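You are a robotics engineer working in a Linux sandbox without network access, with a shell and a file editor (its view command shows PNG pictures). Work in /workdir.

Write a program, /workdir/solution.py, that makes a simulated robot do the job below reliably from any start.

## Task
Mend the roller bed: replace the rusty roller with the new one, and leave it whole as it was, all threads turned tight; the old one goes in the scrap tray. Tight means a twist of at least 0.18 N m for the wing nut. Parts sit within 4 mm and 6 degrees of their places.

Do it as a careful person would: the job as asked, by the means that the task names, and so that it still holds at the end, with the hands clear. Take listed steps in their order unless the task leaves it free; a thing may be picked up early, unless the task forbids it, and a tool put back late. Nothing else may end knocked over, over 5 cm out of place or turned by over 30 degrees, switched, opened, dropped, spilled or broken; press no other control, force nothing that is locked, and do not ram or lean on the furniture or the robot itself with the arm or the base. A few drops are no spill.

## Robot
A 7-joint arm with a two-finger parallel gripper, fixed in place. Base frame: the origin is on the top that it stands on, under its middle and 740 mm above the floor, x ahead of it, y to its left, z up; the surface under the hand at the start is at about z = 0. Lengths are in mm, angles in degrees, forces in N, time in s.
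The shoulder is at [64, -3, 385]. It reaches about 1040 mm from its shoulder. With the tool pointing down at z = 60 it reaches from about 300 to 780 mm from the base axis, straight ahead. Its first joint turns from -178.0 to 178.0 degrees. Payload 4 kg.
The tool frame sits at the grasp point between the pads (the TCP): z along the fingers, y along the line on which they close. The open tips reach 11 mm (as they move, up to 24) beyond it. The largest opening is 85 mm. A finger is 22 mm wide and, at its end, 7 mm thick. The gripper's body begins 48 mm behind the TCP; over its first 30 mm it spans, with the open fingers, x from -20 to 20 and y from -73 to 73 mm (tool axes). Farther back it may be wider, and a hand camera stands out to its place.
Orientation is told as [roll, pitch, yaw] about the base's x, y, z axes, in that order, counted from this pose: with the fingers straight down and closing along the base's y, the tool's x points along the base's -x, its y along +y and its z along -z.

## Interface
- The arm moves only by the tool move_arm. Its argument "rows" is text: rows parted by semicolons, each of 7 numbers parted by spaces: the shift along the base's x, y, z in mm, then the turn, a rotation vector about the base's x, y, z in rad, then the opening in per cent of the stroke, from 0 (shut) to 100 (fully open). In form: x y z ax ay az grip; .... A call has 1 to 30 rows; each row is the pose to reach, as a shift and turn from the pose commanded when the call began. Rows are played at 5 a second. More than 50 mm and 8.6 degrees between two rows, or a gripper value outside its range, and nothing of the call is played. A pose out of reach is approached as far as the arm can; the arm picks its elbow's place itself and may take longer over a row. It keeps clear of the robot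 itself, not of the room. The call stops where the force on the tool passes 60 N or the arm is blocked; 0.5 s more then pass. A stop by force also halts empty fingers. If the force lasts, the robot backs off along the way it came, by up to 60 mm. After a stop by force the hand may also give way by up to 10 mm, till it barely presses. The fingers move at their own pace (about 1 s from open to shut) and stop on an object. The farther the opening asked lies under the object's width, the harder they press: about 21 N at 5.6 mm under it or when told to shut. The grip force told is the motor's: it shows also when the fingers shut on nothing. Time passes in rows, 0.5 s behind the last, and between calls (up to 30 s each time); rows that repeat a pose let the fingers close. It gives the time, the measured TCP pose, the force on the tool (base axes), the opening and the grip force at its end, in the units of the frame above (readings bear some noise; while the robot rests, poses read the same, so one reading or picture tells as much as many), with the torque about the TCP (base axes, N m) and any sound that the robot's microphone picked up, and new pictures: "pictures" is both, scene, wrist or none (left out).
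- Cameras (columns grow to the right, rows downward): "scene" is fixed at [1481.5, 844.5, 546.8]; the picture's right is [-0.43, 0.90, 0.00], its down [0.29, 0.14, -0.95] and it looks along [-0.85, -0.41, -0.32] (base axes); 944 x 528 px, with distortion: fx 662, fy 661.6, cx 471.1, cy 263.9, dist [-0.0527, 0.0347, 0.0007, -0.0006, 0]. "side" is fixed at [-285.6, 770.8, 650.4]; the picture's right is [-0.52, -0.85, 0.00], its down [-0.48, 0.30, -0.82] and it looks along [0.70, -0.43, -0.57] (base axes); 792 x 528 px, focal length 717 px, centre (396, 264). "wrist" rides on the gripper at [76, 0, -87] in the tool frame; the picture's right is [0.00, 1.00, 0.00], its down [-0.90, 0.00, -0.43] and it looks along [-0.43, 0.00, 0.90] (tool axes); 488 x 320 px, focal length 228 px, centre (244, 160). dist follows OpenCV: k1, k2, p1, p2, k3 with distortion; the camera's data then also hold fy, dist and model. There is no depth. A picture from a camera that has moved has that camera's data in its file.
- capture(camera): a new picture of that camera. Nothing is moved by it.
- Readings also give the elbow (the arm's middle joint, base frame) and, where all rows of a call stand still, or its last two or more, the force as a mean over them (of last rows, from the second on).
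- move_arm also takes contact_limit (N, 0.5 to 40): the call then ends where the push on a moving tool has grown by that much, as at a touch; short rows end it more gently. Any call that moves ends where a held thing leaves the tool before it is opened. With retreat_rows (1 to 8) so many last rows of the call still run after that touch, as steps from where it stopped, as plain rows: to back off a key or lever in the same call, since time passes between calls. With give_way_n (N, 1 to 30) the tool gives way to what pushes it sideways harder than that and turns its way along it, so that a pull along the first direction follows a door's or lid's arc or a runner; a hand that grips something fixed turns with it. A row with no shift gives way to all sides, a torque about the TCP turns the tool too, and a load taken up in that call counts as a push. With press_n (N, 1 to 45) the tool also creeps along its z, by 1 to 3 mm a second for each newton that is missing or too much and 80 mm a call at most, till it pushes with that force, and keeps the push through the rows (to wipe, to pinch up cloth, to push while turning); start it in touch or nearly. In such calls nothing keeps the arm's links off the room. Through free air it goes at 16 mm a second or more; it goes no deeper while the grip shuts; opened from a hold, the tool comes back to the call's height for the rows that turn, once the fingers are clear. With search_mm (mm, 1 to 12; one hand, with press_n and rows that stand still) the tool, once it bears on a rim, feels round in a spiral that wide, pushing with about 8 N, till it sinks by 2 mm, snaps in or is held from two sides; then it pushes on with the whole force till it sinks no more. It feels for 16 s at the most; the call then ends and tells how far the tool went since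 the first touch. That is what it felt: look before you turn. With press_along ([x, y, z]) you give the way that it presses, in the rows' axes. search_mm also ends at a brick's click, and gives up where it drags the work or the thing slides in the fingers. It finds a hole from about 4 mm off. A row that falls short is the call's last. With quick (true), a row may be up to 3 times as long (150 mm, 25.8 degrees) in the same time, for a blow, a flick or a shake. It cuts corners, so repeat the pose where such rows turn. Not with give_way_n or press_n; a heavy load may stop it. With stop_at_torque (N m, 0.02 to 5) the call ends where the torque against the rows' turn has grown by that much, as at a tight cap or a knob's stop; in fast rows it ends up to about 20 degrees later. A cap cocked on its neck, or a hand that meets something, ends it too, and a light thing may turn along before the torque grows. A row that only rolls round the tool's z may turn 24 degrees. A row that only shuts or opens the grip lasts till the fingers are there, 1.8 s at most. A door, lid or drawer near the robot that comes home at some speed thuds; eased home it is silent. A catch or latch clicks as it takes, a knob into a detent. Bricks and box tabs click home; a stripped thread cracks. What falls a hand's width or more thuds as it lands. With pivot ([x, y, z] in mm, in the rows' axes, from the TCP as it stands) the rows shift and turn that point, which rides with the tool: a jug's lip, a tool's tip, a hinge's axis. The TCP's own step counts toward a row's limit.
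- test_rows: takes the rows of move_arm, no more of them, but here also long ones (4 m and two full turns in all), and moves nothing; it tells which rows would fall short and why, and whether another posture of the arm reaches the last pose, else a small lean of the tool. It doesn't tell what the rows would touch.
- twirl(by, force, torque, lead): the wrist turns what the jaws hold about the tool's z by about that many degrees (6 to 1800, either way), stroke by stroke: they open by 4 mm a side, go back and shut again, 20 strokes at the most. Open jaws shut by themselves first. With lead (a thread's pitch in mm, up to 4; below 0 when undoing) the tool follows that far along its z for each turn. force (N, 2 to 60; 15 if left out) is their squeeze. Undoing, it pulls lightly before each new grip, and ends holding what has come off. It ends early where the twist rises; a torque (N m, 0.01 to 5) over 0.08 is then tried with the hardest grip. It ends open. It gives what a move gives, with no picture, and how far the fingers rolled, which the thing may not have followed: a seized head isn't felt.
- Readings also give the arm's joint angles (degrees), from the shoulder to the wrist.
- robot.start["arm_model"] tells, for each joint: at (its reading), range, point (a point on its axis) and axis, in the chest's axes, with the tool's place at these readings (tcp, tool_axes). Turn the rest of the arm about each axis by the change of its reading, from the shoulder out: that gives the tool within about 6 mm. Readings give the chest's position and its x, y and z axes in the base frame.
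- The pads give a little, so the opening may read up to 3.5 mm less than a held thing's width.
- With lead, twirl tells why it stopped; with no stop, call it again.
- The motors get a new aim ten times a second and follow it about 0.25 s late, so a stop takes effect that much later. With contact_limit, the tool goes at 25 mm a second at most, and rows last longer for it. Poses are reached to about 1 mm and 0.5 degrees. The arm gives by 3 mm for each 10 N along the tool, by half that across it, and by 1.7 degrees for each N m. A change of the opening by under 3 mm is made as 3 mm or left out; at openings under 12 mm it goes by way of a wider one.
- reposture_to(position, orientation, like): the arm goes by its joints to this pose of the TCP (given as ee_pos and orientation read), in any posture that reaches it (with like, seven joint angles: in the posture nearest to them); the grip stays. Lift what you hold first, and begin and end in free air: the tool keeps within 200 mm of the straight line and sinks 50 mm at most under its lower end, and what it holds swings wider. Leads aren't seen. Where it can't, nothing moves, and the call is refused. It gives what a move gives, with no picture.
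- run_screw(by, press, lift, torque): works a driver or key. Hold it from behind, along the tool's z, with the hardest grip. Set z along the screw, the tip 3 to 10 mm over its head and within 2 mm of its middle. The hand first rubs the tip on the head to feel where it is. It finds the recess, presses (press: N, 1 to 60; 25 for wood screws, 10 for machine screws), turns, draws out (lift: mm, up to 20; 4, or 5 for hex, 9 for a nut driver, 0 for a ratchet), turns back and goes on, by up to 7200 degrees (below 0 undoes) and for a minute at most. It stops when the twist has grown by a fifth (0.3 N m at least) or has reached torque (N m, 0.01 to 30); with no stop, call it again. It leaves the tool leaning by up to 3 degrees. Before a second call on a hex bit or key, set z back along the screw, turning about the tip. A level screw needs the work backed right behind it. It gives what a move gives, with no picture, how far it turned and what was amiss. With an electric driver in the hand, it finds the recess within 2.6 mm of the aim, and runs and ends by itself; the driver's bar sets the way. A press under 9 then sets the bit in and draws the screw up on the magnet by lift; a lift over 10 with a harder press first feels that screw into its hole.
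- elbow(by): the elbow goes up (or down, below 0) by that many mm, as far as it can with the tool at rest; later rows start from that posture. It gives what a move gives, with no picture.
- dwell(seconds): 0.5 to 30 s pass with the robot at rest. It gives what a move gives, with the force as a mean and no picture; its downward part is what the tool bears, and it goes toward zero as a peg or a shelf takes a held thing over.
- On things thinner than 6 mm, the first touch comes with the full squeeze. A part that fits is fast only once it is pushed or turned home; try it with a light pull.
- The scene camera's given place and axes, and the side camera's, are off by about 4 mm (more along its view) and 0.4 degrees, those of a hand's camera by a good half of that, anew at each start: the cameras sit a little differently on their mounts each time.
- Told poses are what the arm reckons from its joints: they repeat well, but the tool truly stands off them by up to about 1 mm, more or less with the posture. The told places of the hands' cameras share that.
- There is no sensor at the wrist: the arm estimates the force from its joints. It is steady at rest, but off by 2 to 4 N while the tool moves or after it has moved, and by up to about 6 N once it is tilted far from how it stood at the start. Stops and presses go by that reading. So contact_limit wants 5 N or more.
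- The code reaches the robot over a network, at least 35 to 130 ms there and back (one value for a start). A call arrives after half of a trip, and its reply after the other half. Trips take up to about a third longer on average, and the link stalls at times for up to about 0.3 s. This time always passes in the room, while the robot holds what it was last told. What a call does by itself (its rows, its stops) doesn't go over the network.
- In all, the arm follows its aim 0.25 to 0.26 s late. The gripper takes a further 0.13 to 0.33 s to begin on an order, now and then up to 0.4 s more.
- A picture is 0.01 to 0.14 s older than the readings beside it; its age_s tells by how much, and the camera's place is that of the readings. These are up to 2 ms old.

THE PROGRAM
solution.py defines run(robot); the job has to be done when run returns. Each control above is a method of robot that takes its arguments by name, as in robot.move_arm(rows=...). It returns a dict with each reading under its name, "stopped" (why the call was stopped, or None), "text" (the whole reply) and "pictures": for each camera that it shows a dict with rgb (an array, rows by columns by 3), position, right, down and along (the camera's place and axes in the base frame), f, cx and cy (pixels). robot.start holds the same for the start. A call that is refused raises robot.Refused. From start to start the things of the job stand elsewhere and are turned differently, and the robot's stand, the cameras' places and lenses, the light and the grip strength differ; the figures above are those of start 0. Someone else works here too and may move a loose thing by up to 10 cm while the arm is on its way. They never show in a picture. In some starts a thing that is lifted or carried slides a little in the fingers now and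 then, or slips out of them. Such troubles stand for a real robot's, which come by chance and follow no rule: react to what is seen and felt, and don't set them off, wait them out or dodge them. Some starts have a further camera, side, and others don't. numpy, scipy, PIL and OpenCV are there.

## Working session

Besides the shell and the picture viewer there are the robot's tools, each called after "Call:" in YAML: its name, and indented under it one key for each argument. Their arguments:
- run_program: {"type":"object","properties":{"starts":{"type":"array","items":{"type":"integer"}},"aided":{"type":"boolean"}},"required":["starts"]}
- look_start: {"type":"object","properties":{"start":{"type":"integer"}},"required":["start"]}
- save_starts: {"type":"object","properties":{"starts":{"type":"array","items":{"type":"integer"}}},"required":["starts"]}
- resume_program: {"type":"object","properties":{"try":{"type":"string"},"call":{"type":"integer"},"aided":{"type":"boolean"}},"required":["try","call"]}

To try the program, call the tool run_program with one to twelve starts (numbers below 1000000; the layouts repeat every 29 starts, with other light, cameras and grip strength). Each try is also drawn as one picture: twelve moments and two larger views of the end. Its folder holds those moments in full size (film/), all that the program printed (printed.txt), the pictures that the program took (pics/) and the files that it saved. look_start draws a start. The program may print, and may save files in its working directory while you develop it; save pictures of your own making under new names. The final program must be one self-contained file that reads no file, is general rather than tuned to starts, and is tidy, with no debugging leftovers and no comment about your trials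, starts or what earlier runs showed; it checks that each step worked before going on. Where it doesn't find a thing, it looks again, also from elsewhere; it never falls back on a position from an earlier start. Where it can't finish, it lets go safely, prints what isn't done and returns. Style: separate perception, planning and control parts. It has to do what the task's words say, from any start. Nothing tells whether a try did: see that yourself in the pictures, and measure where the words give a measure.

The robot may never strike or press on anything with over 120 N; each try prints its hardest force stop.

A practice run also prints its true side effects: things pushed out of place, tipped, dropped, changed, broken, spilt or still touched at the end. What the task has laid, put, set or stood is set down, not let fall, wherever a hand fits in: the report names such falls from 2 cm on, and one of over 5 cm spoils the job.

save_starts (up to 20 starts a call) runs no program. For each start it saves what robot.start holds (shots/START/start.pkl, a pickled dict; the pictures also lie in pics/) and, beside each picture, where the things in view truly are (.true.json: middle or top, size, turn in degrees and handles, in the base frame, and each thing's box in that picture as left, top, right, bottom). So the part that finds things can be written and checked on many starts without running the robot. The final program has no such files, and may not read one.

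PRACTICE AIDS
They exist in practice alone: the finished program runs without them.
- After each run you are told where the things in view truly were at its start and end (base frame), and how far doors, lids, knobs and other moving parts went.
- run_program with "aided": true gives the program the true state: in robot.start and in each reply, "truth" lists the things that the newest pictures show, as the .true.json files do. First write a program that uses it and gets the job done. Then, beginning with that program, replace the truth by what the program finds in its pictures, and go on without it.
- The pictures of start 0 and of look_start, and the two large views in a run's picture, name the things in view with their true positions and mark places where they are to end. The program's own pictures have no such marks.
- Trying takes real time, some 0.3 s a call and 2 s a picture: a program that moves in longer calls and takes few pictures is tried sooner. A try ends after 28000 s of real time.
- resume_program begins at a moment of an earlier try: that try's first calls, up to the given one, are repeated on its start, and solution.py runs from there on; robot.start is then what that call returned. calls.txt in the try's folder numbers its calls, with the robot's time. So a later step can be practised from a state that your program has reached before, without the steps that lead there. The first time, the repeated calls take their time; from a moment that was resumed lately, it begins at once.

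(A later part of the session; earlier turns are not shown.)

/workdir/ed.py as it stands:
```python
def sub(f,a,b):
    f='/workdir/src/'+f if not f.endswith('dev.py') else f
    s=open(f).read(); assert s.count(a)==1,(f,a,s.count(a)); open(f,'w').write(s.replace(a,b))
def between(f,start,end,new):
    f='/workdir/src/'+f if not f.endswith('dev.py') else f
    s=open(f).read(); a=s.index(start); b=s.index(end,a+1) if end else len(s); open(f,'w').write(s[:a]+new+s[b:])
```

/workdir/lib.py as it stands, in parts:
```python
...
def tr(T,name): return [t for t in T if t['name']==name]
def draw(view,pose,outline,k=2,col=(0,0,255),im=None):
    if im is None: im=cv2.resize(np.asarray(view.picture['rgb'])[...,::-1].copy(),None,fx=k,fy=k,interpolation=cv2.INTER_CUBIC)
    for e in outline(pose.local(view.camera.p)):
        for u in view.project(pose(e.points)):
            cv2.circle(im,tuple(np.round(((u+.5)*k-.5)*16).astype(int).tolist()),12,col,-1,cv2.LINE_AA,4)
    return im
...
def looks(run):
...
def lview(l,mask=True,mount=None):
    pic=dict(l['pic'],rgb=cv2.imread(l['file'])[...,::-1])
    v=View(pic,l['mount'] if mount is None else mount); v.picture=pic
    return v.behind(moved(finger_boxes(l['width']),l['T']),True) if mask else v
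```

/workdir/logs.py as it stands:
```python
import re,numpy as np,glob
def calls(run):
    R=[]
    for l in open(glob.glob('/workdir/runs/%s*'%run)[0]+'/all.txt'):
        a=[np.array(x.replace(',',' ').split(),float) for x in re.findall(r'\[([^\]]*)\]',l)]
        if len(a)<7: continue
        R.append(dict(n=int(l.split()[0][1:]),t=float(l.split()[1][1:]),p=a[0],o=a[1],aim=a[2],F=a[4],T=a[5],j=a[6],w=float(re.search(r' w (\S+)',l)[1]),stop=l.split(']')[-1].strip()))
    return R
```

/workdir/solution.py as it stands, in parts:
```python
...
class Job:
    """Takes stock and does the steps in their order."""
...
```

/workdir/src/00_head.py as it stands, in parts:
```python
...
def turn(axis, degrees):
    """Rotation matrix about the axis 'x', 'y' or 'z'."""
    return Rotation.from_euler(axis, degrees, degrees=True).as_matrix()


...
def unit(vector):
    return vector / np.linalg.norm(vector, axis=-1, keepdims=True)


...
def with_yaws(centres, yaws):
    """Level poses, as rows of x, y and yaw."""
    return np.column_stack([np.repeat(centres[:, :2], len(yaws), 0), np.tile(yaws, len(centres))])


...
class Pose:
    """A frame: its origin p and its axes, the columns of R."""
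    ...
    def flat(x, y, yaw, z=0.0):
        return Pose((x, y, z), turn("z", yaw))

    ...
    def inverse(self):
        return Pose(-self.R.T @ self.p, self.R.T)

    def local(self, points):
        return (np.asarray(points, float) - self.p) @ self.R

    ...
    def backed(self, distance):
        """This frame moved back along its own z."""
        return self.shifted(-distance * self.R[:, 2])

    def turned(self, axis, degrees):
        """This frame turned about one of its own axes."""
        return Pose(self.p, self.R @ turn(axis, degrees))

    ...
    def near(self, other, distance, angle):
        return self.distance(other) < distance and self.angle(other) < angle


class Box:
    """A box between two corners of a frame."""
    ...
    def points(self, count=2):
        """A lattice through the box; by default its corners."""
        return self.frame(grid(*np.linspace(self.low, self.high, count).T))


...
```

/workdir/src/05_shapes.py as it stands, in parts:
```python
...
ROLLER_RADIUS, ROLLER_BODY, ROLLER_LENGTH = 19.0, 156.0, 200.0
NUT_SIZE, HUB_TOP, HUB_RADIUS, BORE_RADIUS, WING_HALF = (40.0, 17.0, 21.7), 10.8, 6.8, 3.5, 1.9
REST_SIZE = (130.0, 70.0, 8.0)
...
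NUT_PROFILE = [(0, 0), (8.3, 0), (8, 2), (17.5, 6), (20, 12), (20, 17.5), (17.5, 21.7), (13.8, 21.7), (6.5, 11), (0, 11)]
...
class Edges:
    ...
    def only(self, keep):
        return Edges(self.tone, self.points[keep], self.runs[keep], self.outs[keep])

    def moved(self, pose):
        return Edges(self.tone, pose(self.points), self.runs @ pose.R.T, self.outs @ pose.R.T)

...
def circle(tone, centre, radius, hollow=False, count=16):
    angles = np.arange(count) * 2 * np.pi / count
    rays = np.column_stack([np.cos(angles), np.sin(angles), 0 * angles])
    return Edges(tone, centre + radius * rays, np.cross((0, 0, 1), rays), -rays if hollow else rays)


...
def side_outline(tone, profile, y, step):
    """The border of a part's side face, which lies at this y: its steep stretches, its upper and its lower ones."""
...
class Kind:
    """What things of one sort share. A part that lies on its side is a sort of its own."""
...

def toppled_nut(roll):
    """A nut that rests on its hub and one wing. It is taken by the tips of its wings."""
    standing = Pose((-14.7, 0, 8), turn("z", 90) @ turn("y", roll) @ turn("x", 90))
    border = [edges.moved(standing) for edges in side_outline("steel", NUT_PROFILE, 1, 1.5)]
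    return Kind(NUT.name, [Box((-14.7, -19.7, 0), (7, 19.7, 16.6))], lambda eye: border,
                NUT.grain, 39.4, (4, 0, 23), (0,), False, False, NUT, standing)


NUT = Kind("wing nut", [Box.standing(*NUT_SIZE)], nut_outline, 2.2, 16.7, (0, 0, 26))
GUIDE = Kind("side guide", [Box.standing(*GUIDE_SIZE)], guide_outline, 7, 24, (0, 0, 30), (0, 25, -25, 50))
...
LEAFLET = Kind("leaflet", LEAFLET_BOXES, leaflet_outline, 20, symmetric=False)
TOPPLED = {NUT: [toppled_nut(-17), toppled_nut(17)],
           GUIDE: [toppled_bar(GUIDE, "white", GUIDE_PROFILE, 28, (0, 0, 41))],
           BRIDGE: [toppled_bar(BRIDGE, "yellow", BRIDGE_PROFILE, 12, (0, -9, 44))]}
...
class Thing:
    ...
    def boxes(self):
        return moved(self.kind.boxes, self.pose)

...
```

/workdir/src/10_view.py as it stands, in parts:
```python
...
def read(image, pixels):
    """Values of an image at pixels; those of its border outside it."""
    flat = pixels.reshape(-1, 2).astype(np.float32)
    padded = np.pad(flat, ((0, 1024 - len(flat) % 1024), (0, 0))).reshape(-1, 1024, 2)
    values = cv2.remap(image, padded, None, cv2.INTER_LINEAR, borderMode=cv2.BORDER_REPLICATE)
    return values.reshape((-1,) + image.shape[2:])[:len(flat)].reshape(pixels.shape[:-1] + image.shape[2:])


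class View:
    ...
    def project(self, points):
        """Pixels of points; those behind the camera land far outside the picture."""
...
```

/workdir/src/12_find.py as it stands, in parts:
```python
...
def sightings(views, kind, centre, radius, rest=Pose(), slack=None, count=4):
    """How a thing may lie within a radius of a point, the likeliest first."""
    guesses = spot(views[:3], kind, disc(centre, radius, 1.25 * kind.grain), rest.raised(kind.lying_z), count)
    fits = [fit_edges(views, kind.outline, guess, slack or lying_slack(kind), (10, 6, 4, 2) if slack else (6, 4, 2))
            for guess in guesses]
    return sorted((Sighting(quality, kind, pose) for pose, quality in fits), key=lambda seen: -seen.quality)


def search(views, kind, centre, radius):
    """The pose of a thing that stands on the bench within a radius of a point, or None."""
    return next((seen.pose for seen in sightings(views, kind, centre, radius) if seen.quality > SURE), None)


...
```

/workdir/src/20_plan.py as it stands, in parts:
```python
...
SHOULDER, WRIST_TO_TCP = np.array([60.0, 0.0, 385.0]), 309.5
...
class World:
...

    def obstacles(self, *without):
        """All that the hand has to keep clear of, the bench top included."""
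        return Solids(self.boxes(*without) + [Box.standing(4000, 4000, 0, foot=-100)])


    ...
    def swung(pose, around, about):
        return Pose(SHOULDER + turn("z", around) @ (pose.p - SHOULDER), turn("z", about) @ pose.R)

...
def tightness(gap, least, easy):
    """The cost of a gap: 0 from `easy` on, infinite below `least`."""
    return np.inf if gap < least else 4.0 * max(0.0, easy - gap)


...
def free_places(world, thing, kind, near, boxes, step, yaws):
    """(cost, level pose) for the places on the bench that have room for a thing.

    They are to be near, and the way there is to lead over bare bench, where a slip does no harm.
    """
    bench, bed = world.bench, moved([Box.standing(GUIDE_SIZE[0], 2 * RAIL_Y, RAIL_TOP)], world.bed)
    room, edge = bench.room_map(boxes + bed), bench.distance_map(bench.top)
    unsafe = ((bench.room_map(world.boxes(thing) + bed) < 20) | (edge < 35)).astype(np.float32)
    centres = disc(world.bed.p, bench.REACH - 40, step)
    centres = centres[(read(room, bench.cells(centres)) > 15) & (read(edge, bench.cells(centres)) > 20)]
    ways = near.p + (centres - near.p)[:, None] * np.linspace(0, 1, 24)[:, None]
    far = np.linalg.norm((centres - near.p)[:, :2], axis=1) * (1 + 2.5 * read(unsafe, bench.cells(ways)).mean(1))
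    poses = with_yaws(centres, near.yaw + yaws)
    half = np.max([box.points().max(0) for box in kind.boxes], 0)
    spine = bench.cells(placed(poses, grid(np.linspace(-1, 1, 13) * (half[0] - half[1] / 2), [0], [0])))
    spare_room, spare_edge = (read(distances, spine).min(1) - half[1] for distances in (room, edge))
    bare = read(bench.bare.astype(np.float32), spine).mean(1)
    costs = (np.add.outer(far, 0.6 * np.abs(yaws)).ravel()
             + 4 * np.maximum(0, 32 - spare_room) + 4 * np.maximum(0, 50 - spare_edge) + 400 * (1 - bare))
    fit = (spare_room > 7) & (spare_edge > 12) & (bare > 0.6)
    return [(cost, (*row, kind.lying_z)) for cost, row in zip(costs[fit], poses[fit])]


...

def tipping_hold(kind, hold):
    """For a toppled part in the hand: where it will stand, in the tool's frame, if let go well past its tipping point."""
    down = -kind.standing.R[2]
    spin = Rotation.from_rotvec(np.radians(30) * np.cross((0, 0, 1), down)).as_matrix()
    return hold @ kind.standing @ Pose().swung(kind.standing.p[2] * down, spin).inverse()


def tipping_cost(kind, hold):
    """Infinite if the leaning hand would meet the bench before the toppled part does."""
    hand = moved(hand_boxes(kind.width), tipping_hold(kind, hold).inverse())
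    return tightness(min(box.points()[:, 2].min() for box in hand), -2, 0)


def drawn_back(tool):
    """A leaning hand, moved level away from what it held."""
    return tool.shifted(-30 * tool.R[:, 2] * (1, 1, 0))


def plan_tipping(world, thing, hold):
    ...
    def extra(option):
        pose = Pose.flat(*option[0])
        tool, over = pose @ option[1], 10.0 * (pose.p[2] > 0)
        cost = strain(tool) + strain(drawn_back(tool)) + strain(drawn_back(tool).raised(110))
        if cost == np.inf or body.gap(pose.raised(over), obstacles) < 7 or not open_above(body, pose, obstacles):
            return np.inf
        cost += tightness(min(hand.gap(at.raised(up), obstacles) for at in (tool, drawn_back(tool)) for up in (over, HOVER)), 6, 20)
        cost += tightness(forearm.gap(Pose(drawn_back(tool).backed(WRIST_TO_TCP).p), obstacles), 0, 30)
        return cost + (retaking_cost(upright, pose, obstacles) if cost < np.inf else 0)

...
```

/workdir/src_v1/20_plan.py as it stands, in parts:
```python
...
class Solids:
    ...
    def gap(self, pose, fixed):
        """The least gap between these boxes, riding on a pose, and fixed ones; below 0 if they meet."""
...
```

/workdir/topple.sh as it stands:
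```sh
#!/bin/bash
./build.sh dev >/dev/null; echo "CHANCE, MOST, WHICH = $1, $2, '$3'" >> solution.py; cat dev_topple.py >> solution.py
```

View /workdir/runs/030_start19/film.png

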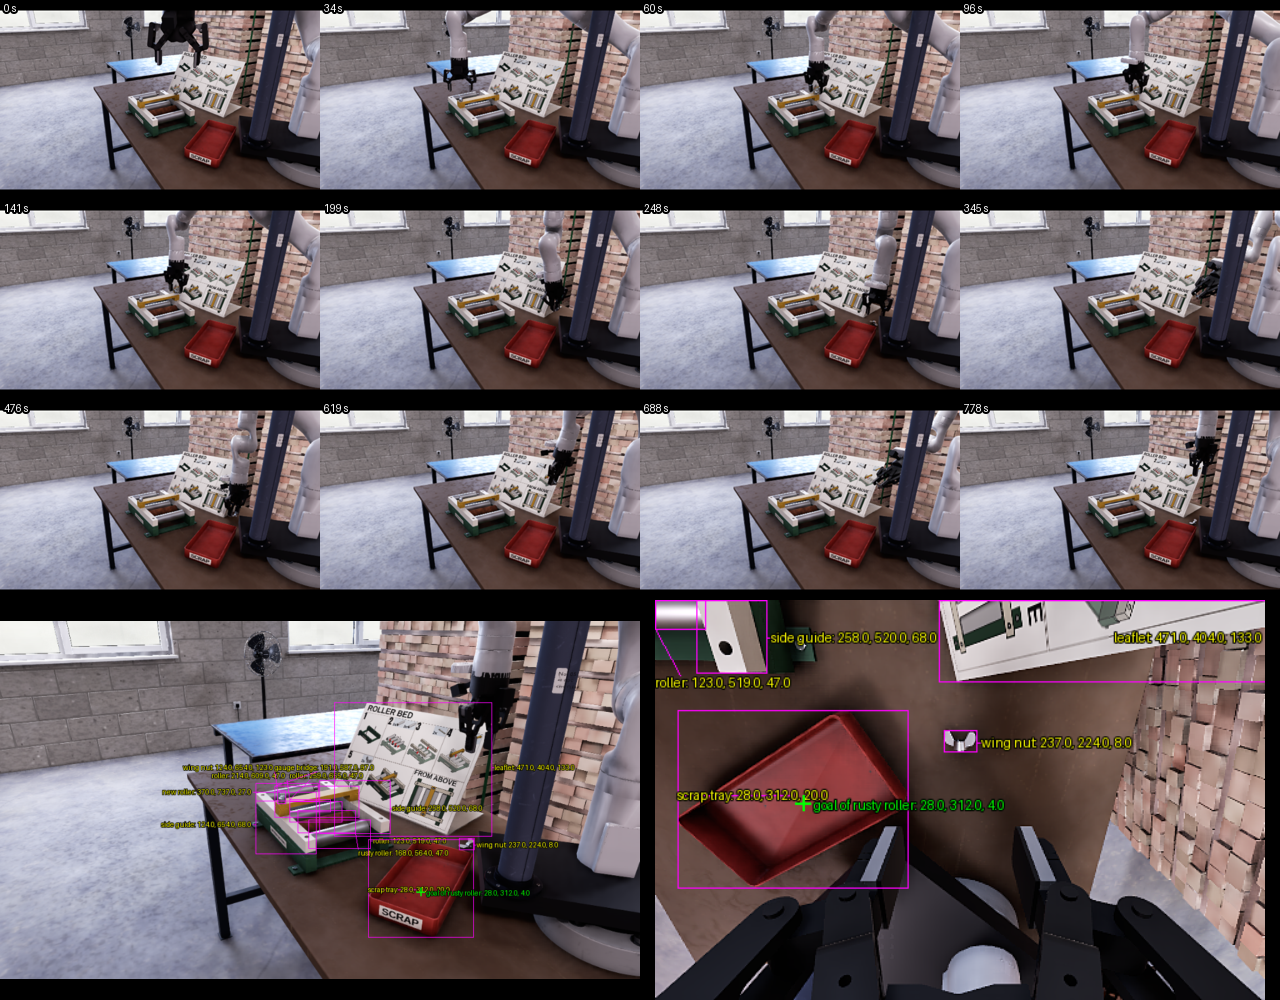

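```bash
cd /workdir && cat > t22.py <<'E'
from lib import *
from logs import calls
import re,sys
np.set_printoptions(precision=0,suppress=True,linewidth=200)
for d in sorted(glob.glob(sys.argv[1])):
    try: R=calls(d.split('/')[1]); t=open(d+'/log.txt').read()
    except Exception: continue
    m=re.search(r'= \[([^\]]*)\]\[([^\]]*)\] mount',t); l=re.search(r'leaflet \[([^\]]*)\]',t)
    if not m or not l: continue
    p=np.array(m[1].split(),float); bed=Pose.flat(p[0],p[1],float(m[2].split()[2]))
    if bed.local(np.array(l[1].split(),float))[1]<0: bed=bed.turned('z',180)
    J=np.radians([r['j'] for r in R]); E=SHOULDER+420*np.column_stack([np.sin(J[:,1])*np.cos(J[:,0]),np.sin(J[:,1])*np.sin(J[:,0]),np.cos(J[:,1])])
    e=bed.local(E); k=e[:,1].argmax(); P=bed.local([r['p'] for r in R])
    if e[k,1]>330: print(d[5:],'shoulder',bed.local(SHOULDER)[:2],'elbow',e[k],'#',R[k]['n'],'tcp',P[k],'max tcp y %.0f'%P[:,1].max(),R[k]['j'])
E
python3 t22.py 'runs/0[23][0-9]_*'
```

```text
024_start0 shoulder [389. 380.] elbow [181. 409. 749.] # 302 tcp [ 35. 187. 280.] max tcp y 196 [ -8.  30. -52. 105.  28.  59.  34.]
025_start4 shoulder [390. 380.] elbow [ 12. 379. 569.] # 421 tcp [ -1.  95. 144.] max tcp y 181 [  0.  64. -66.  97.  64.  65.  40.]
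025_start7 shoulder [408. 338.] elbow [ 96. 398. 661.] # 571 tcp [ 68. 141. 184.] max tcp y 192 [-56.  49. -65. 113.  56.  56.   8.]
026_start0 shoulder [390. 379.] elbow [ 46. 385. 626.] # 366 tcp [-164.  198.  190.] max tcp y 198 [ -1.  55. -40.  72.  36.  65.  47.]
026_start7 shoulder [408. 337.] elbow [117. 353. 687.] # 198 tcp [ 68. 142. 160.] max tcp y 192 [-48.  44. -49. 115.  49.  44.  35.]
028_start10 shoulder [508. 338.] elbow [119. 359. 542.] # 517 tcp [ -0.  95. 139.] max tcp y 136 [-48.  68. -64.  79.  62.  71.  50.]
028_start7 shoulder [408. 338.] elbow [ 18. 386. 536.] # 469 tcp [ -1.  95. 145.] max tcp y 193 [-52.  69. -75.  98.  71.  73.  36.]
029_start16 shoulder [407. 338.] elbow [ 40. 363. 589.] # 112 tcp [ -0.  95. 138.] max tcp y 126 [-49.  61. -62.  99.  62.  61.  40.]
029_start17 shoulder [-499.  272.] elbow [-105.  415.  363.] # 223 tcp [-191. -144.   89.] max tcp y 414 [110.  93.  61. 123.   4. -16. -16.]
029_start18 shoulder [457. 288.] elbow [ 85. 366. 562.] # 570 tcp [  0.  95. 139.] max tcp y 239 [-57.  65. -66.  94.  64.  67.  41.]
030_start19 shoulder [508. 322.] elbow [326. 613. 626.] # 375 tcp [235. 283. 178.] max tcp y 318 [-13.  55. -22. 126. -38.  49. 163.]
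```

```bash
cd /workdir; python3 - <<'E'
from ed import *
between('05_shapes.py','def toppled_nut(roll):','NUT = Kind(','''def toppled_nut(roll, tilt):
    """A nut that rests on its hub and one wing, or on both wings. It is taken by the tips of its wings."""
    axes = turn("z", 90) @ turn("y", roll) @ turn("x", tilt)
    standing = Pose((-3.7, 0, 8 if roll else 7), axes).backed(HUB_TOP)
    border = [edges.moved(standing) for edges in side_outline("steel", NUT_PROFILE, 1, 1.5)]
    return Kind(NUT.name, [Box((-14.7, -19.7, 0), (7, 19.7, 16.6))], lambda eye: border,
                NUT.grain, 39.4, (4, 0, 23), (0,), False, False, NUT, standing)


''')
sub('05_shapes.py','[toppled_nut(-17), toppled_nut(17)]','[toppled_nut(-17, 90), toppled_nut(17, 90), toppled_nut(0, 118)]')
between('20_plan.py','def tipping_hold(','def tipping_cost','''def tipping_hold(kind, hold):
    """For a toppled part in the hand: where it will stand, in the tool's frame, if let go well past its tipping point.

    A nut on both its wings is too far over for that; it is first brought to lie on its side.
    """
    down = unit(-kind.standing.R[2] * (1, 1, 0))
    spin = Rotation.from_rotvec(np.radians(30 if kind.standing.tilt < 100 else 80) * np.cross((0, 0, 1), down)).as_matrix()
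    return hold @ kind.standing @ Pose().swung(kind.upright.boxes[0].high[1] * down, spin).inverse()


''')
sub('20_plan.py','''        cost += tightness(forearm.gap(Pose(drawn_back(tool).backed(WRIST_TO_TCP).p), obstacles), 0, 30)
''','''        wrist = drawn_back(tool).backed(WRIST_TO_TCP).p
        cost += tightness(forearm.gap(Pose(wrist), obstacles), 0, 30) + tightness(world.leeway(wrist), 0, 60)
''')
sub('20_plan.py','''    def obstacles(self, *without):''','''    def leeway(self, points):
        """How far points lie within the strip along the bed that the wrist keeps to. Tall things may stand behind the bench."""
        return 340 - np.abs(self.bed.local(points)[..., 1])

    def obstacles(self, *without):''')
sub('20_plan.py','''    poses = with_yaws(centres, near.yaw + yaws)
''','''    far += 2 * np.maximum(0, 80 - world.leeway(centres))
    poses = with_yaws(centres, near.yaw + yaws)
''')
E
cat > t23.py <<'E'
from lib import *
np.set_printoptions(precision=1,suppress=True,linewidth=200)
L=looks('030_start21'); ims=[]
for n in sorted(L):
    if 112<n<140:
        l=L[n]; v=lview(l); t=min(tr(l['truth'],'wing nut'),key=lambda t:t['centre'][2]); c=np.array(t['centre'])
        R=[(sightings([v],k,c,15) or [None])[0] for k in TOPPLED[NUT]]
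        print(n,[r and (round(r.quality,2),(r.pose@r.kind.standing)((0,0,11))-c,round(r.pose.yaw)) for r in R],t['yaw'])
        if R[2]:
            u=(v.project(c)*5).astype(int); im=draw(v,R[2].pose,R[2].kind.outline,5); im=np.pad(im,((200,200),(200,200),(0,0))); ims.append(im[u[1]+20:u[1]+380,u[0]+20:u[0]+380])
cv2.imwrite('v/a.png',np.hstack(ims[:4]))
E
python3 t23.py; cat t18.py | head -30; (python3 t18.py 0 & python3 t18.py 1; wait) 2>&1 | cut -c1-150 | sort -n | head -40
```

```text
116 [(0.75, array([ 1. , -2.3,  1. ]), -59), (0.65, array([ 0.3, -2.5,  1. ]), -58), (0.95, array([ 0.4, -1.7, -0.1]), -59)] -149.0
119 [(0.63, array([ 3.6, -1.4,  1. ]), -54), (0.76, array([ 1.5, -3.2,  1. ]), -48), (0.78, array([ 1.1, -1.7, -0.1]), -56)] -149.0
120 [(0.55, array([12.5, -0.5,  1. ]), -110), (0.73, array([ 1.5, -3.3,  1. ]), -47), (0.76, array([ 1.2, -2. , -0.1]), -55)] -149.0
124 [(0.41, array([7. , 1.3, 1. ]), -44), (0.4, array([-6.6, -0.1,  1. ]), 158), (0.51, array([11.8,  2.2, -0.1]), -82)] -149.0
129 [(0.62, array([ 3.8, -1.6,  1. ]), -54), (0.74, array([ 1.4, -3.1,  1. ]), -51), (0.86, array([ 0.8, -1.7, -0.1]), -57)] -149.0
132 [(0.6, array([13.4, -0.7,  1. ]), -110), (0.67, array([ 2.1, -3.1,  0.9]), -52), (0.75, array([ 1.3, -1.6, -0.1]), -56)] -149.0
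134 [(0.72, array([ 2.1, -1.1,  1. ]), -59), (0.81, array([ 1.1, -2.1,  1. ]), -54), (0.95, array([ 0.6, -1.4, -0.1]), -58)] -149.0
138 [(0.41, array([-1.5, -4.7,  1. ]), -92), (0.42, array([-6.8,  0.2,  1. ]), 159), (0.57, array([ 2.3, -2.9, -0.1]), -51)] -149.0
from t10 import *
for i in range(int(sys.argv[1]),29,2):
    w=world_of(i)
    plan_waiting(w,w.things[:3],w.things[3:5])
    for th in w.things[:5]: th.pose=th.parking
    s=''
    w.things[0].pose=w.things[0].seat; w.things[1].pose=w.things[1].seat
    for th in (w.things[2],):
        k=th.kind; tk=TOPPLED[k][0]; t0=time.time(); th.kind=tk
        r=plan_tipping(w,th,usual_hold(tk)); th.kind=k
        if r is None: s+=' | NONE %.0fs'%(time.time()-t0); continue
        s+=' | z%.0f d%.0f %.0fs'%(r[0].p[2],r[0].distance(th.pose),time.time()-t0)
    print(i,s,flush=True)
0  | z82 d250 3s
1  | z0 d11 0s
2  | z0 d72 3s
3  | z0 d20 0s
4  | z82 d192 1s
5  | z0 d76 0s
6  | z0 d11 0s
7  | z0 d103 3s
8  | z0 d40 0s
9  | z82 d218 2s
10  | z0 d132 0s
11  | z82 d223 0s
12  | z0 d32 0s
13  | z0 d75 2s
14  | z0 d101 0s
15  | z82 d357 1s
16  | z0 d29 0s
17  | z82 d114 1s
18  | z82 d302 4s
19  | z82 d132 0s
20  | z0 d43 0s
21  | z0 d177 1s
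22  | z0 d28 1s
23  | z0 d266 1s
24  | z0 d126 2s
25  | z82 d115 0s
26  | z0 d74 1s
27  | z82 d196 0s
28  | z0 d28 0s
```

View /workdir/v/a.png

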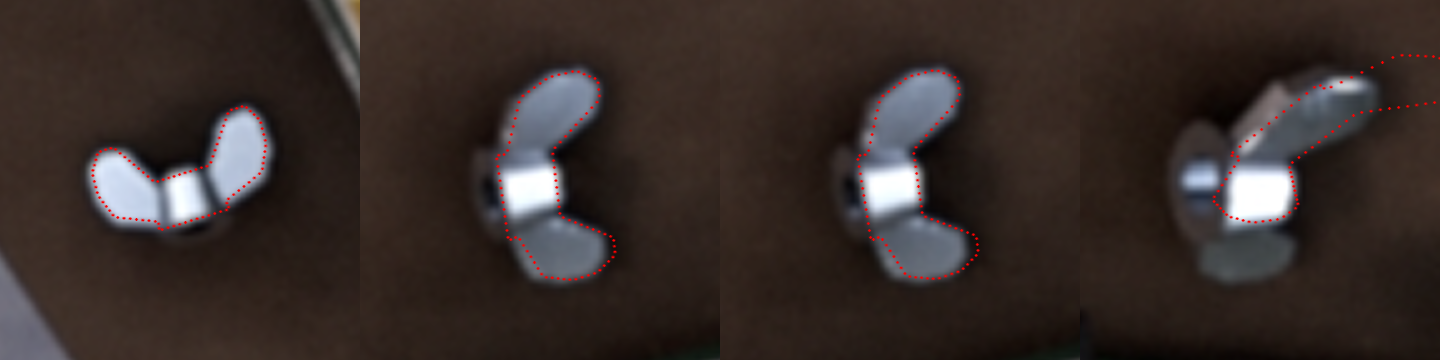

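```bash
cd /workdir && python3 - <<'E'
from ed import *
between('12_find.py','''    if quality < 0:
        return pose
''','def find_in_hand','''    if quality > 0.6:
        return seen
    return pose if quality < 0 or (kind.small and quality > 0.25) else None


''')
E
./topple.sh 1 1 "wing nut"; cat >> solution.py <<'E'
_steps = Job.steps
Job.steps = lambda self: _steps(self)[:2]
E
```

```text
(no output)
```

Call:
run_program:
  starts: [19,21,22,23]
  aided: true

```text
start 19: the program ran to its end; ended at 788 s after 306 calls; force stops 0; side effects: none; picture: runs/031_start19/film.png
truly, at the start (base frame, mm): roller middle [259.0, 655.0, 47.0], turned -135.0 degrees; roller middle [214.0, 609.0, 47.0], turned -135.0 degrees; new roller middle [370.0, 737.0, 27.0], turned -135.0 degrees; roller middle [123.0, 519.0, 47.0], turned -135.0 degrees; side guide middle [124.0, 654.0, 68.0], turned -135.0 degrees; side guide middle [258.0, 520.0, 68.0], turned -135.0 degrees; gauge bridge middle [191.0, 587.0, 97.0], turned -135.0 degrees; wing nut middle [124.0, 654.0, 123.0], turned -135.0 degrees; wing nut middle [258.0, 520.0, 123.0], turned -135.0 degrees; rusty roller middle [168.0, 564.0, 47.0], turned -135.0 degrees; bed scrap top [28.0, 312.0, 4.0], turned -105.0 degrees; scrap tray middle [28.0, 312.0, 20.0], turned -105.0 degrees
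truly, at the end (base frame, mm): roller middle [259.0, 655.0, 47.0], turned -135.0 degrees; roller middle [214.0, 609.0, 47.0], turned -135.0 degrees; new roller middle [370.0, 737.0, 27.0], turned -135.0 degrees; roller middle [123.0, 519.0, 47.0], turned -135.0 degrees; side guide middle [124.0, 654.0, 68.0], turned -135.0 degrees; side guide middle [258.0, 520.0, 68.0], turned -135.0 degrees; gauge bridge middle [191.0, 587.0, 97.0], turned -135.0 degrees; wing nut middle [124.0, 654.0, 123.0], turned -135.0 degrees; wing nut middle [214.0, 249.0, 7.0], turned -24.0 degrees; rusty roller middle [168.0, 564.0, 47.0], turned -135.0 degrees; bed scrap top [28.0, 312.0, 4.0], turned -105.0 degrees; leaflet middle [471.0, 404.0, 133.0], turned -121.0 degrees
Stopped: the hand cannot get at the wing nut. Not done: take off a wing nut; take off a wing nut.
TOPPLE; back #116; locate wing nut #117; stand_up wing nut #131; locate wing nut #162; back #178; locate wing nut #179; stand_up wing nut #200; locate wing nut #218; back #238; locate wing nut #239; draw_free wing nut #304; back #304 calls 307 t 787.8

start 21: the program ran to its end; ended at 406 s after 229 calls; force stops 0; side effects: none; picture: runs/031_start21/film.png
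truly, at the start (base frame, mm): roller middle [655.0, -117.0, 47.0], turned 135.0 degrees; roller middle [610.0, -72.0, 47.0], turned 135.0 degrees; new roller middle [661.0, -235.0, 19.0], turned -39.0 degrees; roller middle [519.0, 19.0, 47.0], turned 135.0 degrees; side guide middle [654.0, 18.0, 68.0], turned 135.0 degrees; side guide middle [520.0, -116.0, 68.0], turned 135.0 degrees; gauge bridge middle [587.0, -49.0, 97.0], turned 135.0 degrees; wing nut middle [654.0, 18.0, 123.0], turned 135.0 degrees; wing nut middle [520.0, -116.0, 123.0], turned 135.0 degrees; rusty roller middle [564.0, -27.0, 47.0], turned 135.0 degrees; bed scrap top [418.0, 149.0, 4.0], turned 143.0 degrees; scrap tray middle [418.0, 149.0, 20.0], turned 143.0 degrees
truly, at the end (base frame, mm): roller middle [655.0, -117.0, 47.0], turned 135.0 degrees; roller middle [610.0, -72.0, 47.0], turned 135.0 degrees; new roller middle [661.0, -235.0, 19.0], turned -39.0 degrees; roller middle [519.0, 19.0, 47.0], turned 135.0 degrees; side guide middle [654.0, 18.0, 68.0], turned 135.0 degrees; side guide middle [520.0, -116.0, 68.0], turned 135.0 degrees; gauge bridge middle [587.0, -49.0, 97.0], turned 135.0 degrees; wing nut middle [674.0, 95.0, 11.0], turned -166.0 degrees; wing nut middle [538.0, -202.0, 11.0], turned -136.0 degrees; rusty roller middle [564.0, -27.0, 47.0], turned 135.0 degrees; bed scrap top [418.0, 149.0, 4.0], turned 143.0 degrees; leaflet middle [324.0, -265.0, 133.0], turned 137.0 degrees; scrap tray middle [418.0, 149.0, 20.0], turned 143.0 degrees
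The roller bed is mended.
TOPPLE; back #111; locate wing nut #112; back #227 calls 230 t 405.6

start 22: the program ran to its end; ended at 351 s after 191 calls; force stops 0; side effects: none; picture: runs/031_start22/film.png
truly, at the start (base frame, mm): roller middle [655.0, -117.0, 47.0], turned 135.0 degrees; roller middle [610.0, -72.0, 47.0], turned 135.0 degrees; new roller middle [737.0, -228.0, 27.0], turned 135.0 degrees; roller middle [519.0, 19.0, 47.0], turned 135.0 degrees; side guide middle [654.0, 18.0, 68.0], turned 135.0 degrees; side guide middle [520.0, -116.0, 68.0], turned 135.0 degrees; gauge bridge middle [587.0, -49.0, 97.0], turned 135.0 degrees; wing nut middle [654.0, 18.0, 123.0], turned 135.0 degrees; wing nut middle [520.0, -116.0, 123.0], turned 135.0 degrees; rusty roller middle [564.0, -27.0, 47.0], turned 135.0 degrees; bed scrap top [365.0, 133.0, 4.0], turned 141.0 degrees; scrap tray middle [365.0, 133.0, 20.0], turned 141.0 degrees; leaflet middle [308.0, -268.0, 133.0], turned 132.0 degrees
truly, at the end (base frame, mm): roller middle [655.0, -117.0, 47.0], turned 135.0 degrees; roller middle [610.0, -72.0, 47.0], turned 135.0 degrees; new roller middle [737.0, -228.0, 27.0], turned 135.0 degrees; roller middle [519.0, 19.0, 47.0], turned 135.0 degrees; side guide middle [654.0, 18.0, 68.0], turned 135.0 degrees; side guide middle [520.0, -116.0, 68.0], turned 135.0 degrees; gauge bridge middle [587.0, -49.0, 97.0], turned 135.0 degrees; wing nut middle [730.0, 41.0, 11.0], turned -105.0 degrees; wing nut middle [538.0, -201.0, 11.0], turned -136.0 degrees; rusty roller middle [564.0, -27.0, 47.0], turned 135.0 degrees; bed scrap top [365.0, 133.0, 4.0], turned 141.0 degrees; leaflet middle [308.0, -268.0, 133.0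], turned 132.0 degrees
The roller bed is mended.
back #189 calls 192 t 351.2

start 23: the program ran to its end; ended at 472 s after 267 calls; force stops 0; side effects: none; picture: runs/031_start23/film.png
truly, at the start (base frame, mm): roller middle [300.0, -201.0, 47.0], turned -45.0 degrees; roller middle [345.0, -246.0, 47.0], turned -45.0 degrees; new roller middle [304.0, -85.0, 19.0], turned 141.0 degrees; roller middle [436.0, -337.0, 47.0], turned -45.0 degrees; side guide middle [301.0, -336.0, 68.0], turned -45.0 degrees; side guide middle [435.0, -202.0, 68.0], turned -45.0 degrees; gauge bridge middle [368.0, -269.0, 97.0], turned -45.0 degrees; wing nut middle [301.0, -336.0, 123.0], turned -45.0 degrees; wing nut middle [435.0, -202.0, 123.0], turned -45.0 degrees; rusty roller middle [390.0, -291.0, 47.0], turned -45.0 degrees; bed scrap top [715.0, -489.0, 4.0], turned -70.0 degrees
truly, at the end (base frame, mm): roller middle [300.0, -201.0, 47.0], turned -45.0 degrees; roller middle [345.0, -246.0, 47.0], turned -45.0 degrees; new roller middle [304.0, -85.0, 19.0], turned 141.0 degrees; roller middle [436.0, -337.0, 47.0], turned -45.0 degrees; side guide middle [301.0, -335.0, 68.0], turned -45.0 degrees; side guide middle [435.0, -202.0, 68.0], turned -45.0 degrees; gauge bridge middle [369.0, -268.0, 97.0], turned -45.0 degrees; wing nut middle [224.0, -356.0, 11.0], turned -105.0 degrees; wing nut middle [368.0, 84.0, 11.0], turned -44.0 degrees; rusty roller middle [390.0, -291.0, 47.0], turned -45.0 degrees; bed scrap top [715.0, -489.0, 4.0], turned -70.0 degrees
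The roller bed is mended.
TOPPLE; back #225; UNFLIP #227; back #227; UNFLIP #229; locate wing nut #230; back #264 calls 267 t 472.4
```

```bash
cd /workdir && awk '/> locate wing/{c++} c>=1' runs/031_start19/log.txt | grep -v "^ *! \|back_off" | cut -c1-170 | head -46; echo; grep -A12 "> back_off  #225" runs/031_start23/log.txt | cut -c1-250; grep "^#22[4-9] " runs/031_start23/all.txt | cut -c1-50,95-250
```

```text
> locate wing nut #117
  = TOPPLED [201.1 229.6   0.2][  0.    0.  137.3] ERR [0.8 0.2 0.2] yaw -0.7 tilt 118
> stand_up wing nut #131
  > take wing nut #131
    still_there #143 True q0.61 [201.2 229.6   0.2][  0.    0.  137.7] ERR [0.9 0.1 0.2] yaw -0.3 tilt 118
    still_there #146 True q0.36 [201.2 229.6   0.2][  0.    0.  137.7] ERR [0.9 0.1 0.2] yaw -0.3 tilt 118
    inspect #148 False q0.00 [-0.  -0.1 24.3][ 15.7   0.  179.2] ERR [0.9 0.1 0.2] yaw 0.7 tilt 118
    > lift  #148
      inspect #150 False q0.00 [-0.  -0.1 24.3][ 15.7   0.  179.2] ERR [-0.  -0.1  0.5] yaw 0.7 tilt 118
  #159 t288 [219.2 246.6  27.8] F [-0.5, 0.2, 0.8] Tz 0.2 w 40.0 stopped in row 2: the force on the tool changed by as much as was asked; the commanded pose now lies on t
  > locate wing nut #162
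    =  [219.  244.5  -0. ][  0.    0.  -21.3] ERR [4.  7.5 3.8] yaw 0.7 tilt 118
> remove wing nut #171
  > take wing nut #171
    still_there #175 True q0.28 [219.  244.5  -0. ][  0.    0.  -21.3] ERR [4.  7.5 3.8] yaw 0.7 tilt 118
    still_there #178 False q0.12 [219.  244.5  -0. ][  0.    0.  -21.3] ERR [4.  7.5 3.8] yaw 0.7 tilt 118
> felt_on_stud  #179
  = False
> locate wing nut #179
  = TOPPLED [214.3 232.7   0.2][   0.     0.  -112.6] ERR [ 0.7 -0.9  0.1] yaw -0.6 tilt 118
> stand_up wing nut #200
  > take wing nut #200
    still_there #204 True q0.61 [214.1 232.7   0.2][   0.     0.  -112.6] ERR [ 0.5 -0.9  0.2] yaw -0.6 tilt 118
    still_there #207 True q0.75 [214.3 232.7   0.2][   0.     0.  -112.6] ERR [ 0.7 -0.9  0.2] yaw -0.6 tilt 118
    inspect #209 False q0.00 [ 4.2  0.  23.2][  -0.2    0.2 -179.9] ERR [-0.3 -0.9  0.2] yaw -0.6 tilt 116
    > lift  #209
      inspect #211 False q0.00 [ 4.2  0.  23.2][  -0.2    0.2 -179.9] ERR [ 0.  -0.7 -0.3] yaw -0.6 tilt 116
  #215 t420 [218.2 257.6  28. ] F [-0.5, -0.3, 0.8] Tz 0.22 w 40.0 stopped in row 2: the force on the tool changed by as much as was asked; the commanded pose now lies on
  > locate wing nut #218
    =  [218.6 256.5  -0. ][  0.   0. -23.] ERR [4.6 7.5 3.8] yaw 1.0 tilt 118
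> remove wing nut #231
  > take wing nut #231
    still_there #235 True q0.34 [218.6 256.5  -0. ][  0.   0. -23.] ERR [4.6 7.5 3.8] yaw 1.0 tilt 118
    still_there #238 False q0.12 [218.6 256.5  -0. ][  0.   0. -23.] ERR [4.6 7.5 3.8] yaw 1.0 tilt 118
> felt_on_stud  #239
  = False
> locate wing nut #239
  =  [535.2 604.4   0. ][ 0.   0.  -9.9] ERR [ 411.2  -49.6 -112.1] yaw -54.9 tilt 0
> remove wing nut #304
  > take wing nut #304
    > draw_free wing nut #304

> back_off  #225
> back_off  #227
> felt_on_stud  #230
  = False
> locate wing nut #230
  =  [ 235.6 -360.6   -0.4][  0.    0.  -93.3] ERR [-0.4  0.4 -0.5] yaw -0.3 tilt 0
> remove wing nut #245
  > take wing nut #245
    still_there #249 True q0.92 [ 235.4 -360.7   -0.3][  0.    0.  -93.4] ERR [-0.6  0.3 -0.4] yaw -0.4 tilt 0
    still_there #252 True q0.90 [ 235.2 -361.3   -0.2][  0.    0.  -92.8] ERR [-0.8 -0.3 -0.4] yaw 0.2 tilt 0
    inspect #254 True q0.83 [ 9.9  0.8 26.8][  0.  -20.2  -0.3] ERR [-0.5 -0.2 -0.4] yaw -0.6 tilt 0
    > lift  #254
      inspect #256 True q0.76 [ 9.6  0.6 26.9][  0.1 -20.2  -0.3] ERR [-0.2 -0.5 -0.6] yaw -0.7 tilt 0
#224 t394.2 [ 211.2 -353.3  106.7][-120.   -19.3  9.4  -94.7] F [-2.7, -0.1, 2.9] T [0.13, -0.04, 0.18] w 41.6 [-121.   67.  -11.  129.   90.  -50.  -51.] 
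#225 t397.4 [ 223.8 -356.8  126. ][-179.8   -0.1  9.4  -94.7] F [1.1, -0.3, -0.6] T [-0.09, 0.13, 0.13] w 41.6 [ -41.   42.   36.  118.  136.  -34. -156.] 
#226 t399.8 [ 223.1 -356.2  171.1][-179.8   -0.1  0.   -83.3] F [1.4, -0.4, -0.3] T [0.19, 0.09, 0.06] w 41.6 [ -35.   37.   44.  116.  141.  -42. -159.] 
#227 t401.8 [ 224.  -356.9  369.7][179.8  -0.1 -83  -83.3] F [0.9, 0.7, 0.6] T [-0.12, -0.11, 0.06] w 41.6 [ -10.   36.   91.   99.  144.  -83. -157.] 
#228 t404.3 [ 223.7 -357.   415. ][179.8  -0.  -8383.3] F [0.0, -0.6, -1.3] T [0.11, -0.06, -0.1] w 41.6 [  -9.   36.   96.   93.  144.  -91. -157.] 
#229 t405.3 [ 222.8 -357.2  369.7][179.8   0.2 -8383.3] F [0.2, 0.7, 0.2] T [-0.19, -0.03, 0.22] w 41.6 [ -10.   39.   94.   99.  141.  -85. -154.] 
```

```bash
cd /workdir && cat > t23.py <<'E'
from lib import *
import sys
np.set_printoptions(precision=1,suppress=True,linewidth=200)
L=looks(sys.argv[1]); ims=[]
for n in sorted(L):
    if int(sys.argv[2])<n<int(sys.argv[3]):
        l=L[n]; v=lview(l); T=[t for t in tr(l['truth'],'wing nut') if t['centre'][2]<100]
        if not T: continue
        t=min(T,key=lambda t:np.linalg.norm(np.array(t['centre'])-l['T'].p)); c=np.array(t['centre'])
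        R=[(sightings([v],k,c,15) or [None])[0] for k in [NUT]+TOPPLED[NUT]]
        print(n,t['tilt'],round(np.linalg.norm(v.camera.p-c)),[r and round(r.quality,2) for r in R])
        R=[r for r in R if r]
        if R:
            r=max(R,key=lambda r:r.quality)
            u=np.clip(v.project(c)*5,0,(2400,1550)).astype(int); im=draw(v,r.pose,r.kind.outline,5); im=np.pad(im,((200,200),(200,200),(0,0))); ims.append(im[u[1]+80:u[1]+320,u[0]+80:u[0]+320])
ims=ims[:12]+[ims[0]*0]*(-len(ims[:12])%6)
cv2.imwrite('v/a.png',np.vstack([np.hstack(ims[i:i+6]) for i in range(0,len(ims),6)]))
E
python3 t23.py 031_start19 160 262
```

```text
166 118 287 [0.84, 0.72, 0.76, 0.64]
169 118 207 [0.77, 0.65, 0.57, 0.62]
171 118 206 [0.56, 0.59, 0.45, 0.63]
175 118 168 [0.47, 0.57, 0.7, 0.68]
178 118 131 [0.3, 0.37, 0.43, 0.52]
187 118 282 [0.79, 0.8, 0.73, 0.66]
190 118 207 [0.71, 0.61, 0.64, 0.64]
192 118 206 [0.56, 0.61, 0.56, 0.67]
195 118 418 [0.83, 0.82, 0.89, 0.84]
198 118 204 [0.45, 0.5, 0.71, 0.75]
200 118 203 [0.62, 0.49, 0.7, 0.72]
204 118 162 [0.65, 0.59, 0.57, 0.61]
207 118 122 [0.42, 0.34, 0.34, 0.75]
209 116 122 [0.48, 0.44, 0.53, 0.63]
211 116 122 [0.4, 0.39, 0.37, 0.38]
226 118 287 [0.86, 0.79, 0.69, 0.64]
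229 118 207 [0.77, 0.61, 0.57, 0.65]
231 118 205 [0.58, 0.59, 0.49, 0.64]
235 118 169 [0.53, 0.53, 0.73, 0.69]
238 118 130 [0.29, 0.3, 0.35, 0.51]
247 118 282 [0.81, 0.84, 0.8, 0.68]
250 118 207 [0.75, 0.63, 0.53, 0.64]
252 118 206 [0.56, 0.59, 0.57, 0.66]
255 118 418 [0.83, 0.89, 0.88, 0.79]
258 118 207 [0.76, 0.58, 0.52, 0.62]
261 118 206 [0.52, 0.53, 0.51, 0.64]
```

View /workdir/v/a.png

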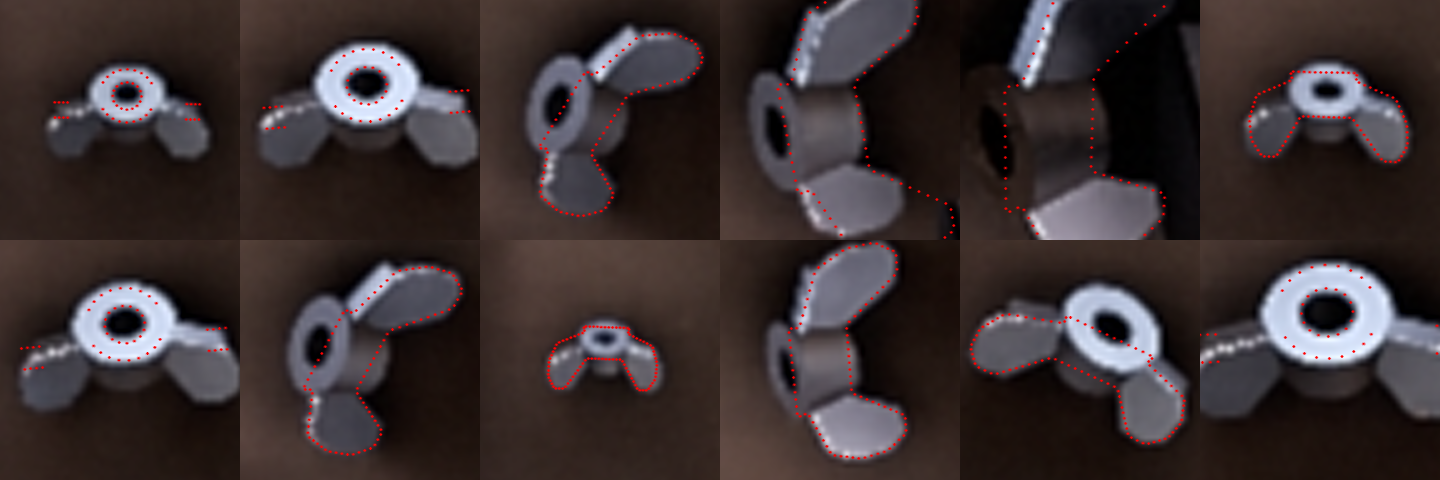

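```bash
cd /workdir && python3 - <<'E'
from ed import *
sub('05_shapes.py','''    border = [edges.moved(standing) for edges in side_outline("steel", NUT_PROFILE, 1, 1.5)]
    return Kind(NUT.name, [Box((-14.7, -19.7, 0), (7, 19.7, 16.6))], lambda eye: border,
                NUT.grain, 39.4, (4, 0, 23), (0,), False, False, NUT, standing)
''','''    border = side_outline("steel", NUT_PROFILE, WING_HALF, 1.5)
    wings = [edges.only(np.abs(edges.points[:, 0]) > FOOT_RADIUS) for edges in border]
    foot_line = border[2].only(border[2].points[:, 2] == 0)

    def outline(eye):
        foot_in_sight = unit(standing.local(eye))[2] < -0.3
        foot = [circle("steel", (0, 0, 0), FOOT_RADIUS), circle("steel", (0, 0, 0), BORE_RADIUS, hollow=True)]
        return [edges.moved(standing) for edges in wings + (foot if foot_in_sight else [foot_line])]

    return Kind(NUT.name, [Box((-14.7, -19.7, 0), (7, 19.7, 16.6))], outline,
                NUT.grain, 39.4, (4, 0, 23), (0,), False, False, NUT, standing)
''')
sub('05_shapes.py','''NUT_SIZE, HUB_TOP, HUB_RADIUS, BORE_RADIUS, WING_HALF = (40.0, 17.0, 21.7), 10.8, 6.8, 3.5, 1.9''','''NUT_SIZE, HUB_TOP, WING_HALF = (40.0, 17.0, 21.7), 10.8, 1.9
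FOOT_RADIUS, HUB_RADIUS, BORE_RADIUS = 8.3, 6.8, 3.5''')
E
python3 t23.py 031_start19 160 262 | cut -c1-60 | paste - - ; python3 t23.py 030_start19 116 140 | paste - -;  python3 t23.py 030_start21 112 140 | paste - -; python3 t23.py 031_start19 160 262 >/dev/null
```

```text
166 118 287 [0.84, 0.56, 0.75, 0.9]	169 118 207 [0.77, 0.41, 0.42, 0.9]
171 118 206 [0.56, 0.73, 0.5, 0.89]	175 118 168 [0.47, 0.62, 0.66, 0.86]
178 118 131 [0.3, 0.28, 0.59, 0.58]	187 118 282 [0.79, 0.7, 0.61, 0.9]
190 118 207 [0.71, 0.5, 0.4, 0.91]	192 118 206 [0.56, 0.74, 0.44, 0.9]
195 118 418 [0.83, 0.81, 0.84, 1.0]	198 118 204 [0.45, 0.63, 0.62, 0.89]
200 118 203 [0.62, 0.44, 0.57, 0.96]	204 118 162 [0.65, 0.45, 0.46, 0.93]
207 118 122 [0.42, 0.28, 0.35, 0.94]	209 116 122 [0.48, 0.51, 0.55, 0.81]
211 116 122 [0.4, 0.44, 0.46, 0.36]	226 118 287 [0.86, 0.55, 0.53, 0.91]
229 118 207 [0.77, 0.49, 0.4, 0.91]	231 118 205 [0.58, 0.73, 0.5, 0.89]
235 118 169 [0.53, 0.55, 0.64, 0.86]	238 118 130 [0.29, 0.32, 0.42, 0.49]
247 118 282 [0.81, 0.6, 0.58, 0.9]	250 118 207 [0.75, 0.49, 0.39, 0.91]
252 118 206 [0.56, 0.72, 0.57, 0.89]	255 118 418 [0.83, 0.88, 0.84, 0.99]
258 118 207 [0.76, 0.52, 0.43, 0.91]	261 118 206 [0.52, 0.69, 0.52, 0.89]
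124 90 277 [0.59, 0.64, 0.77, 0.63]	127 90 202 [0.54, 0.5, 0.99, 0.47]
129 90 202 [0.47, 0.59, 0.83, 0.36]	133 90 167 [0.43, 0.46, 0.75, 0.49]
136 90 130 [0.49, 0.33, 0.65, 0.41]	138 88 131 [0.53, 0.44, 0.42, 0.46]
116 118 274 [0.39, 0.71, 0.65, 0.7]	119 118 214 [0.35, 0.49, 0.65, 0.72]
120 118 214 [0.35, 0.48, 0.51, 0.73]	124 118 165 [0.42, 0.38, 0.42, 0.6]
129 118 281 [0.44, 0.53, 0.51, 0.79]	132 118 205 [0.41, 0.53, 0.63, 0.66]
134 118 206 [0.4, 0.57, 0.83, 0.97]	138 118 165 [0.33, 0.42, 0.37, 0.61]
```

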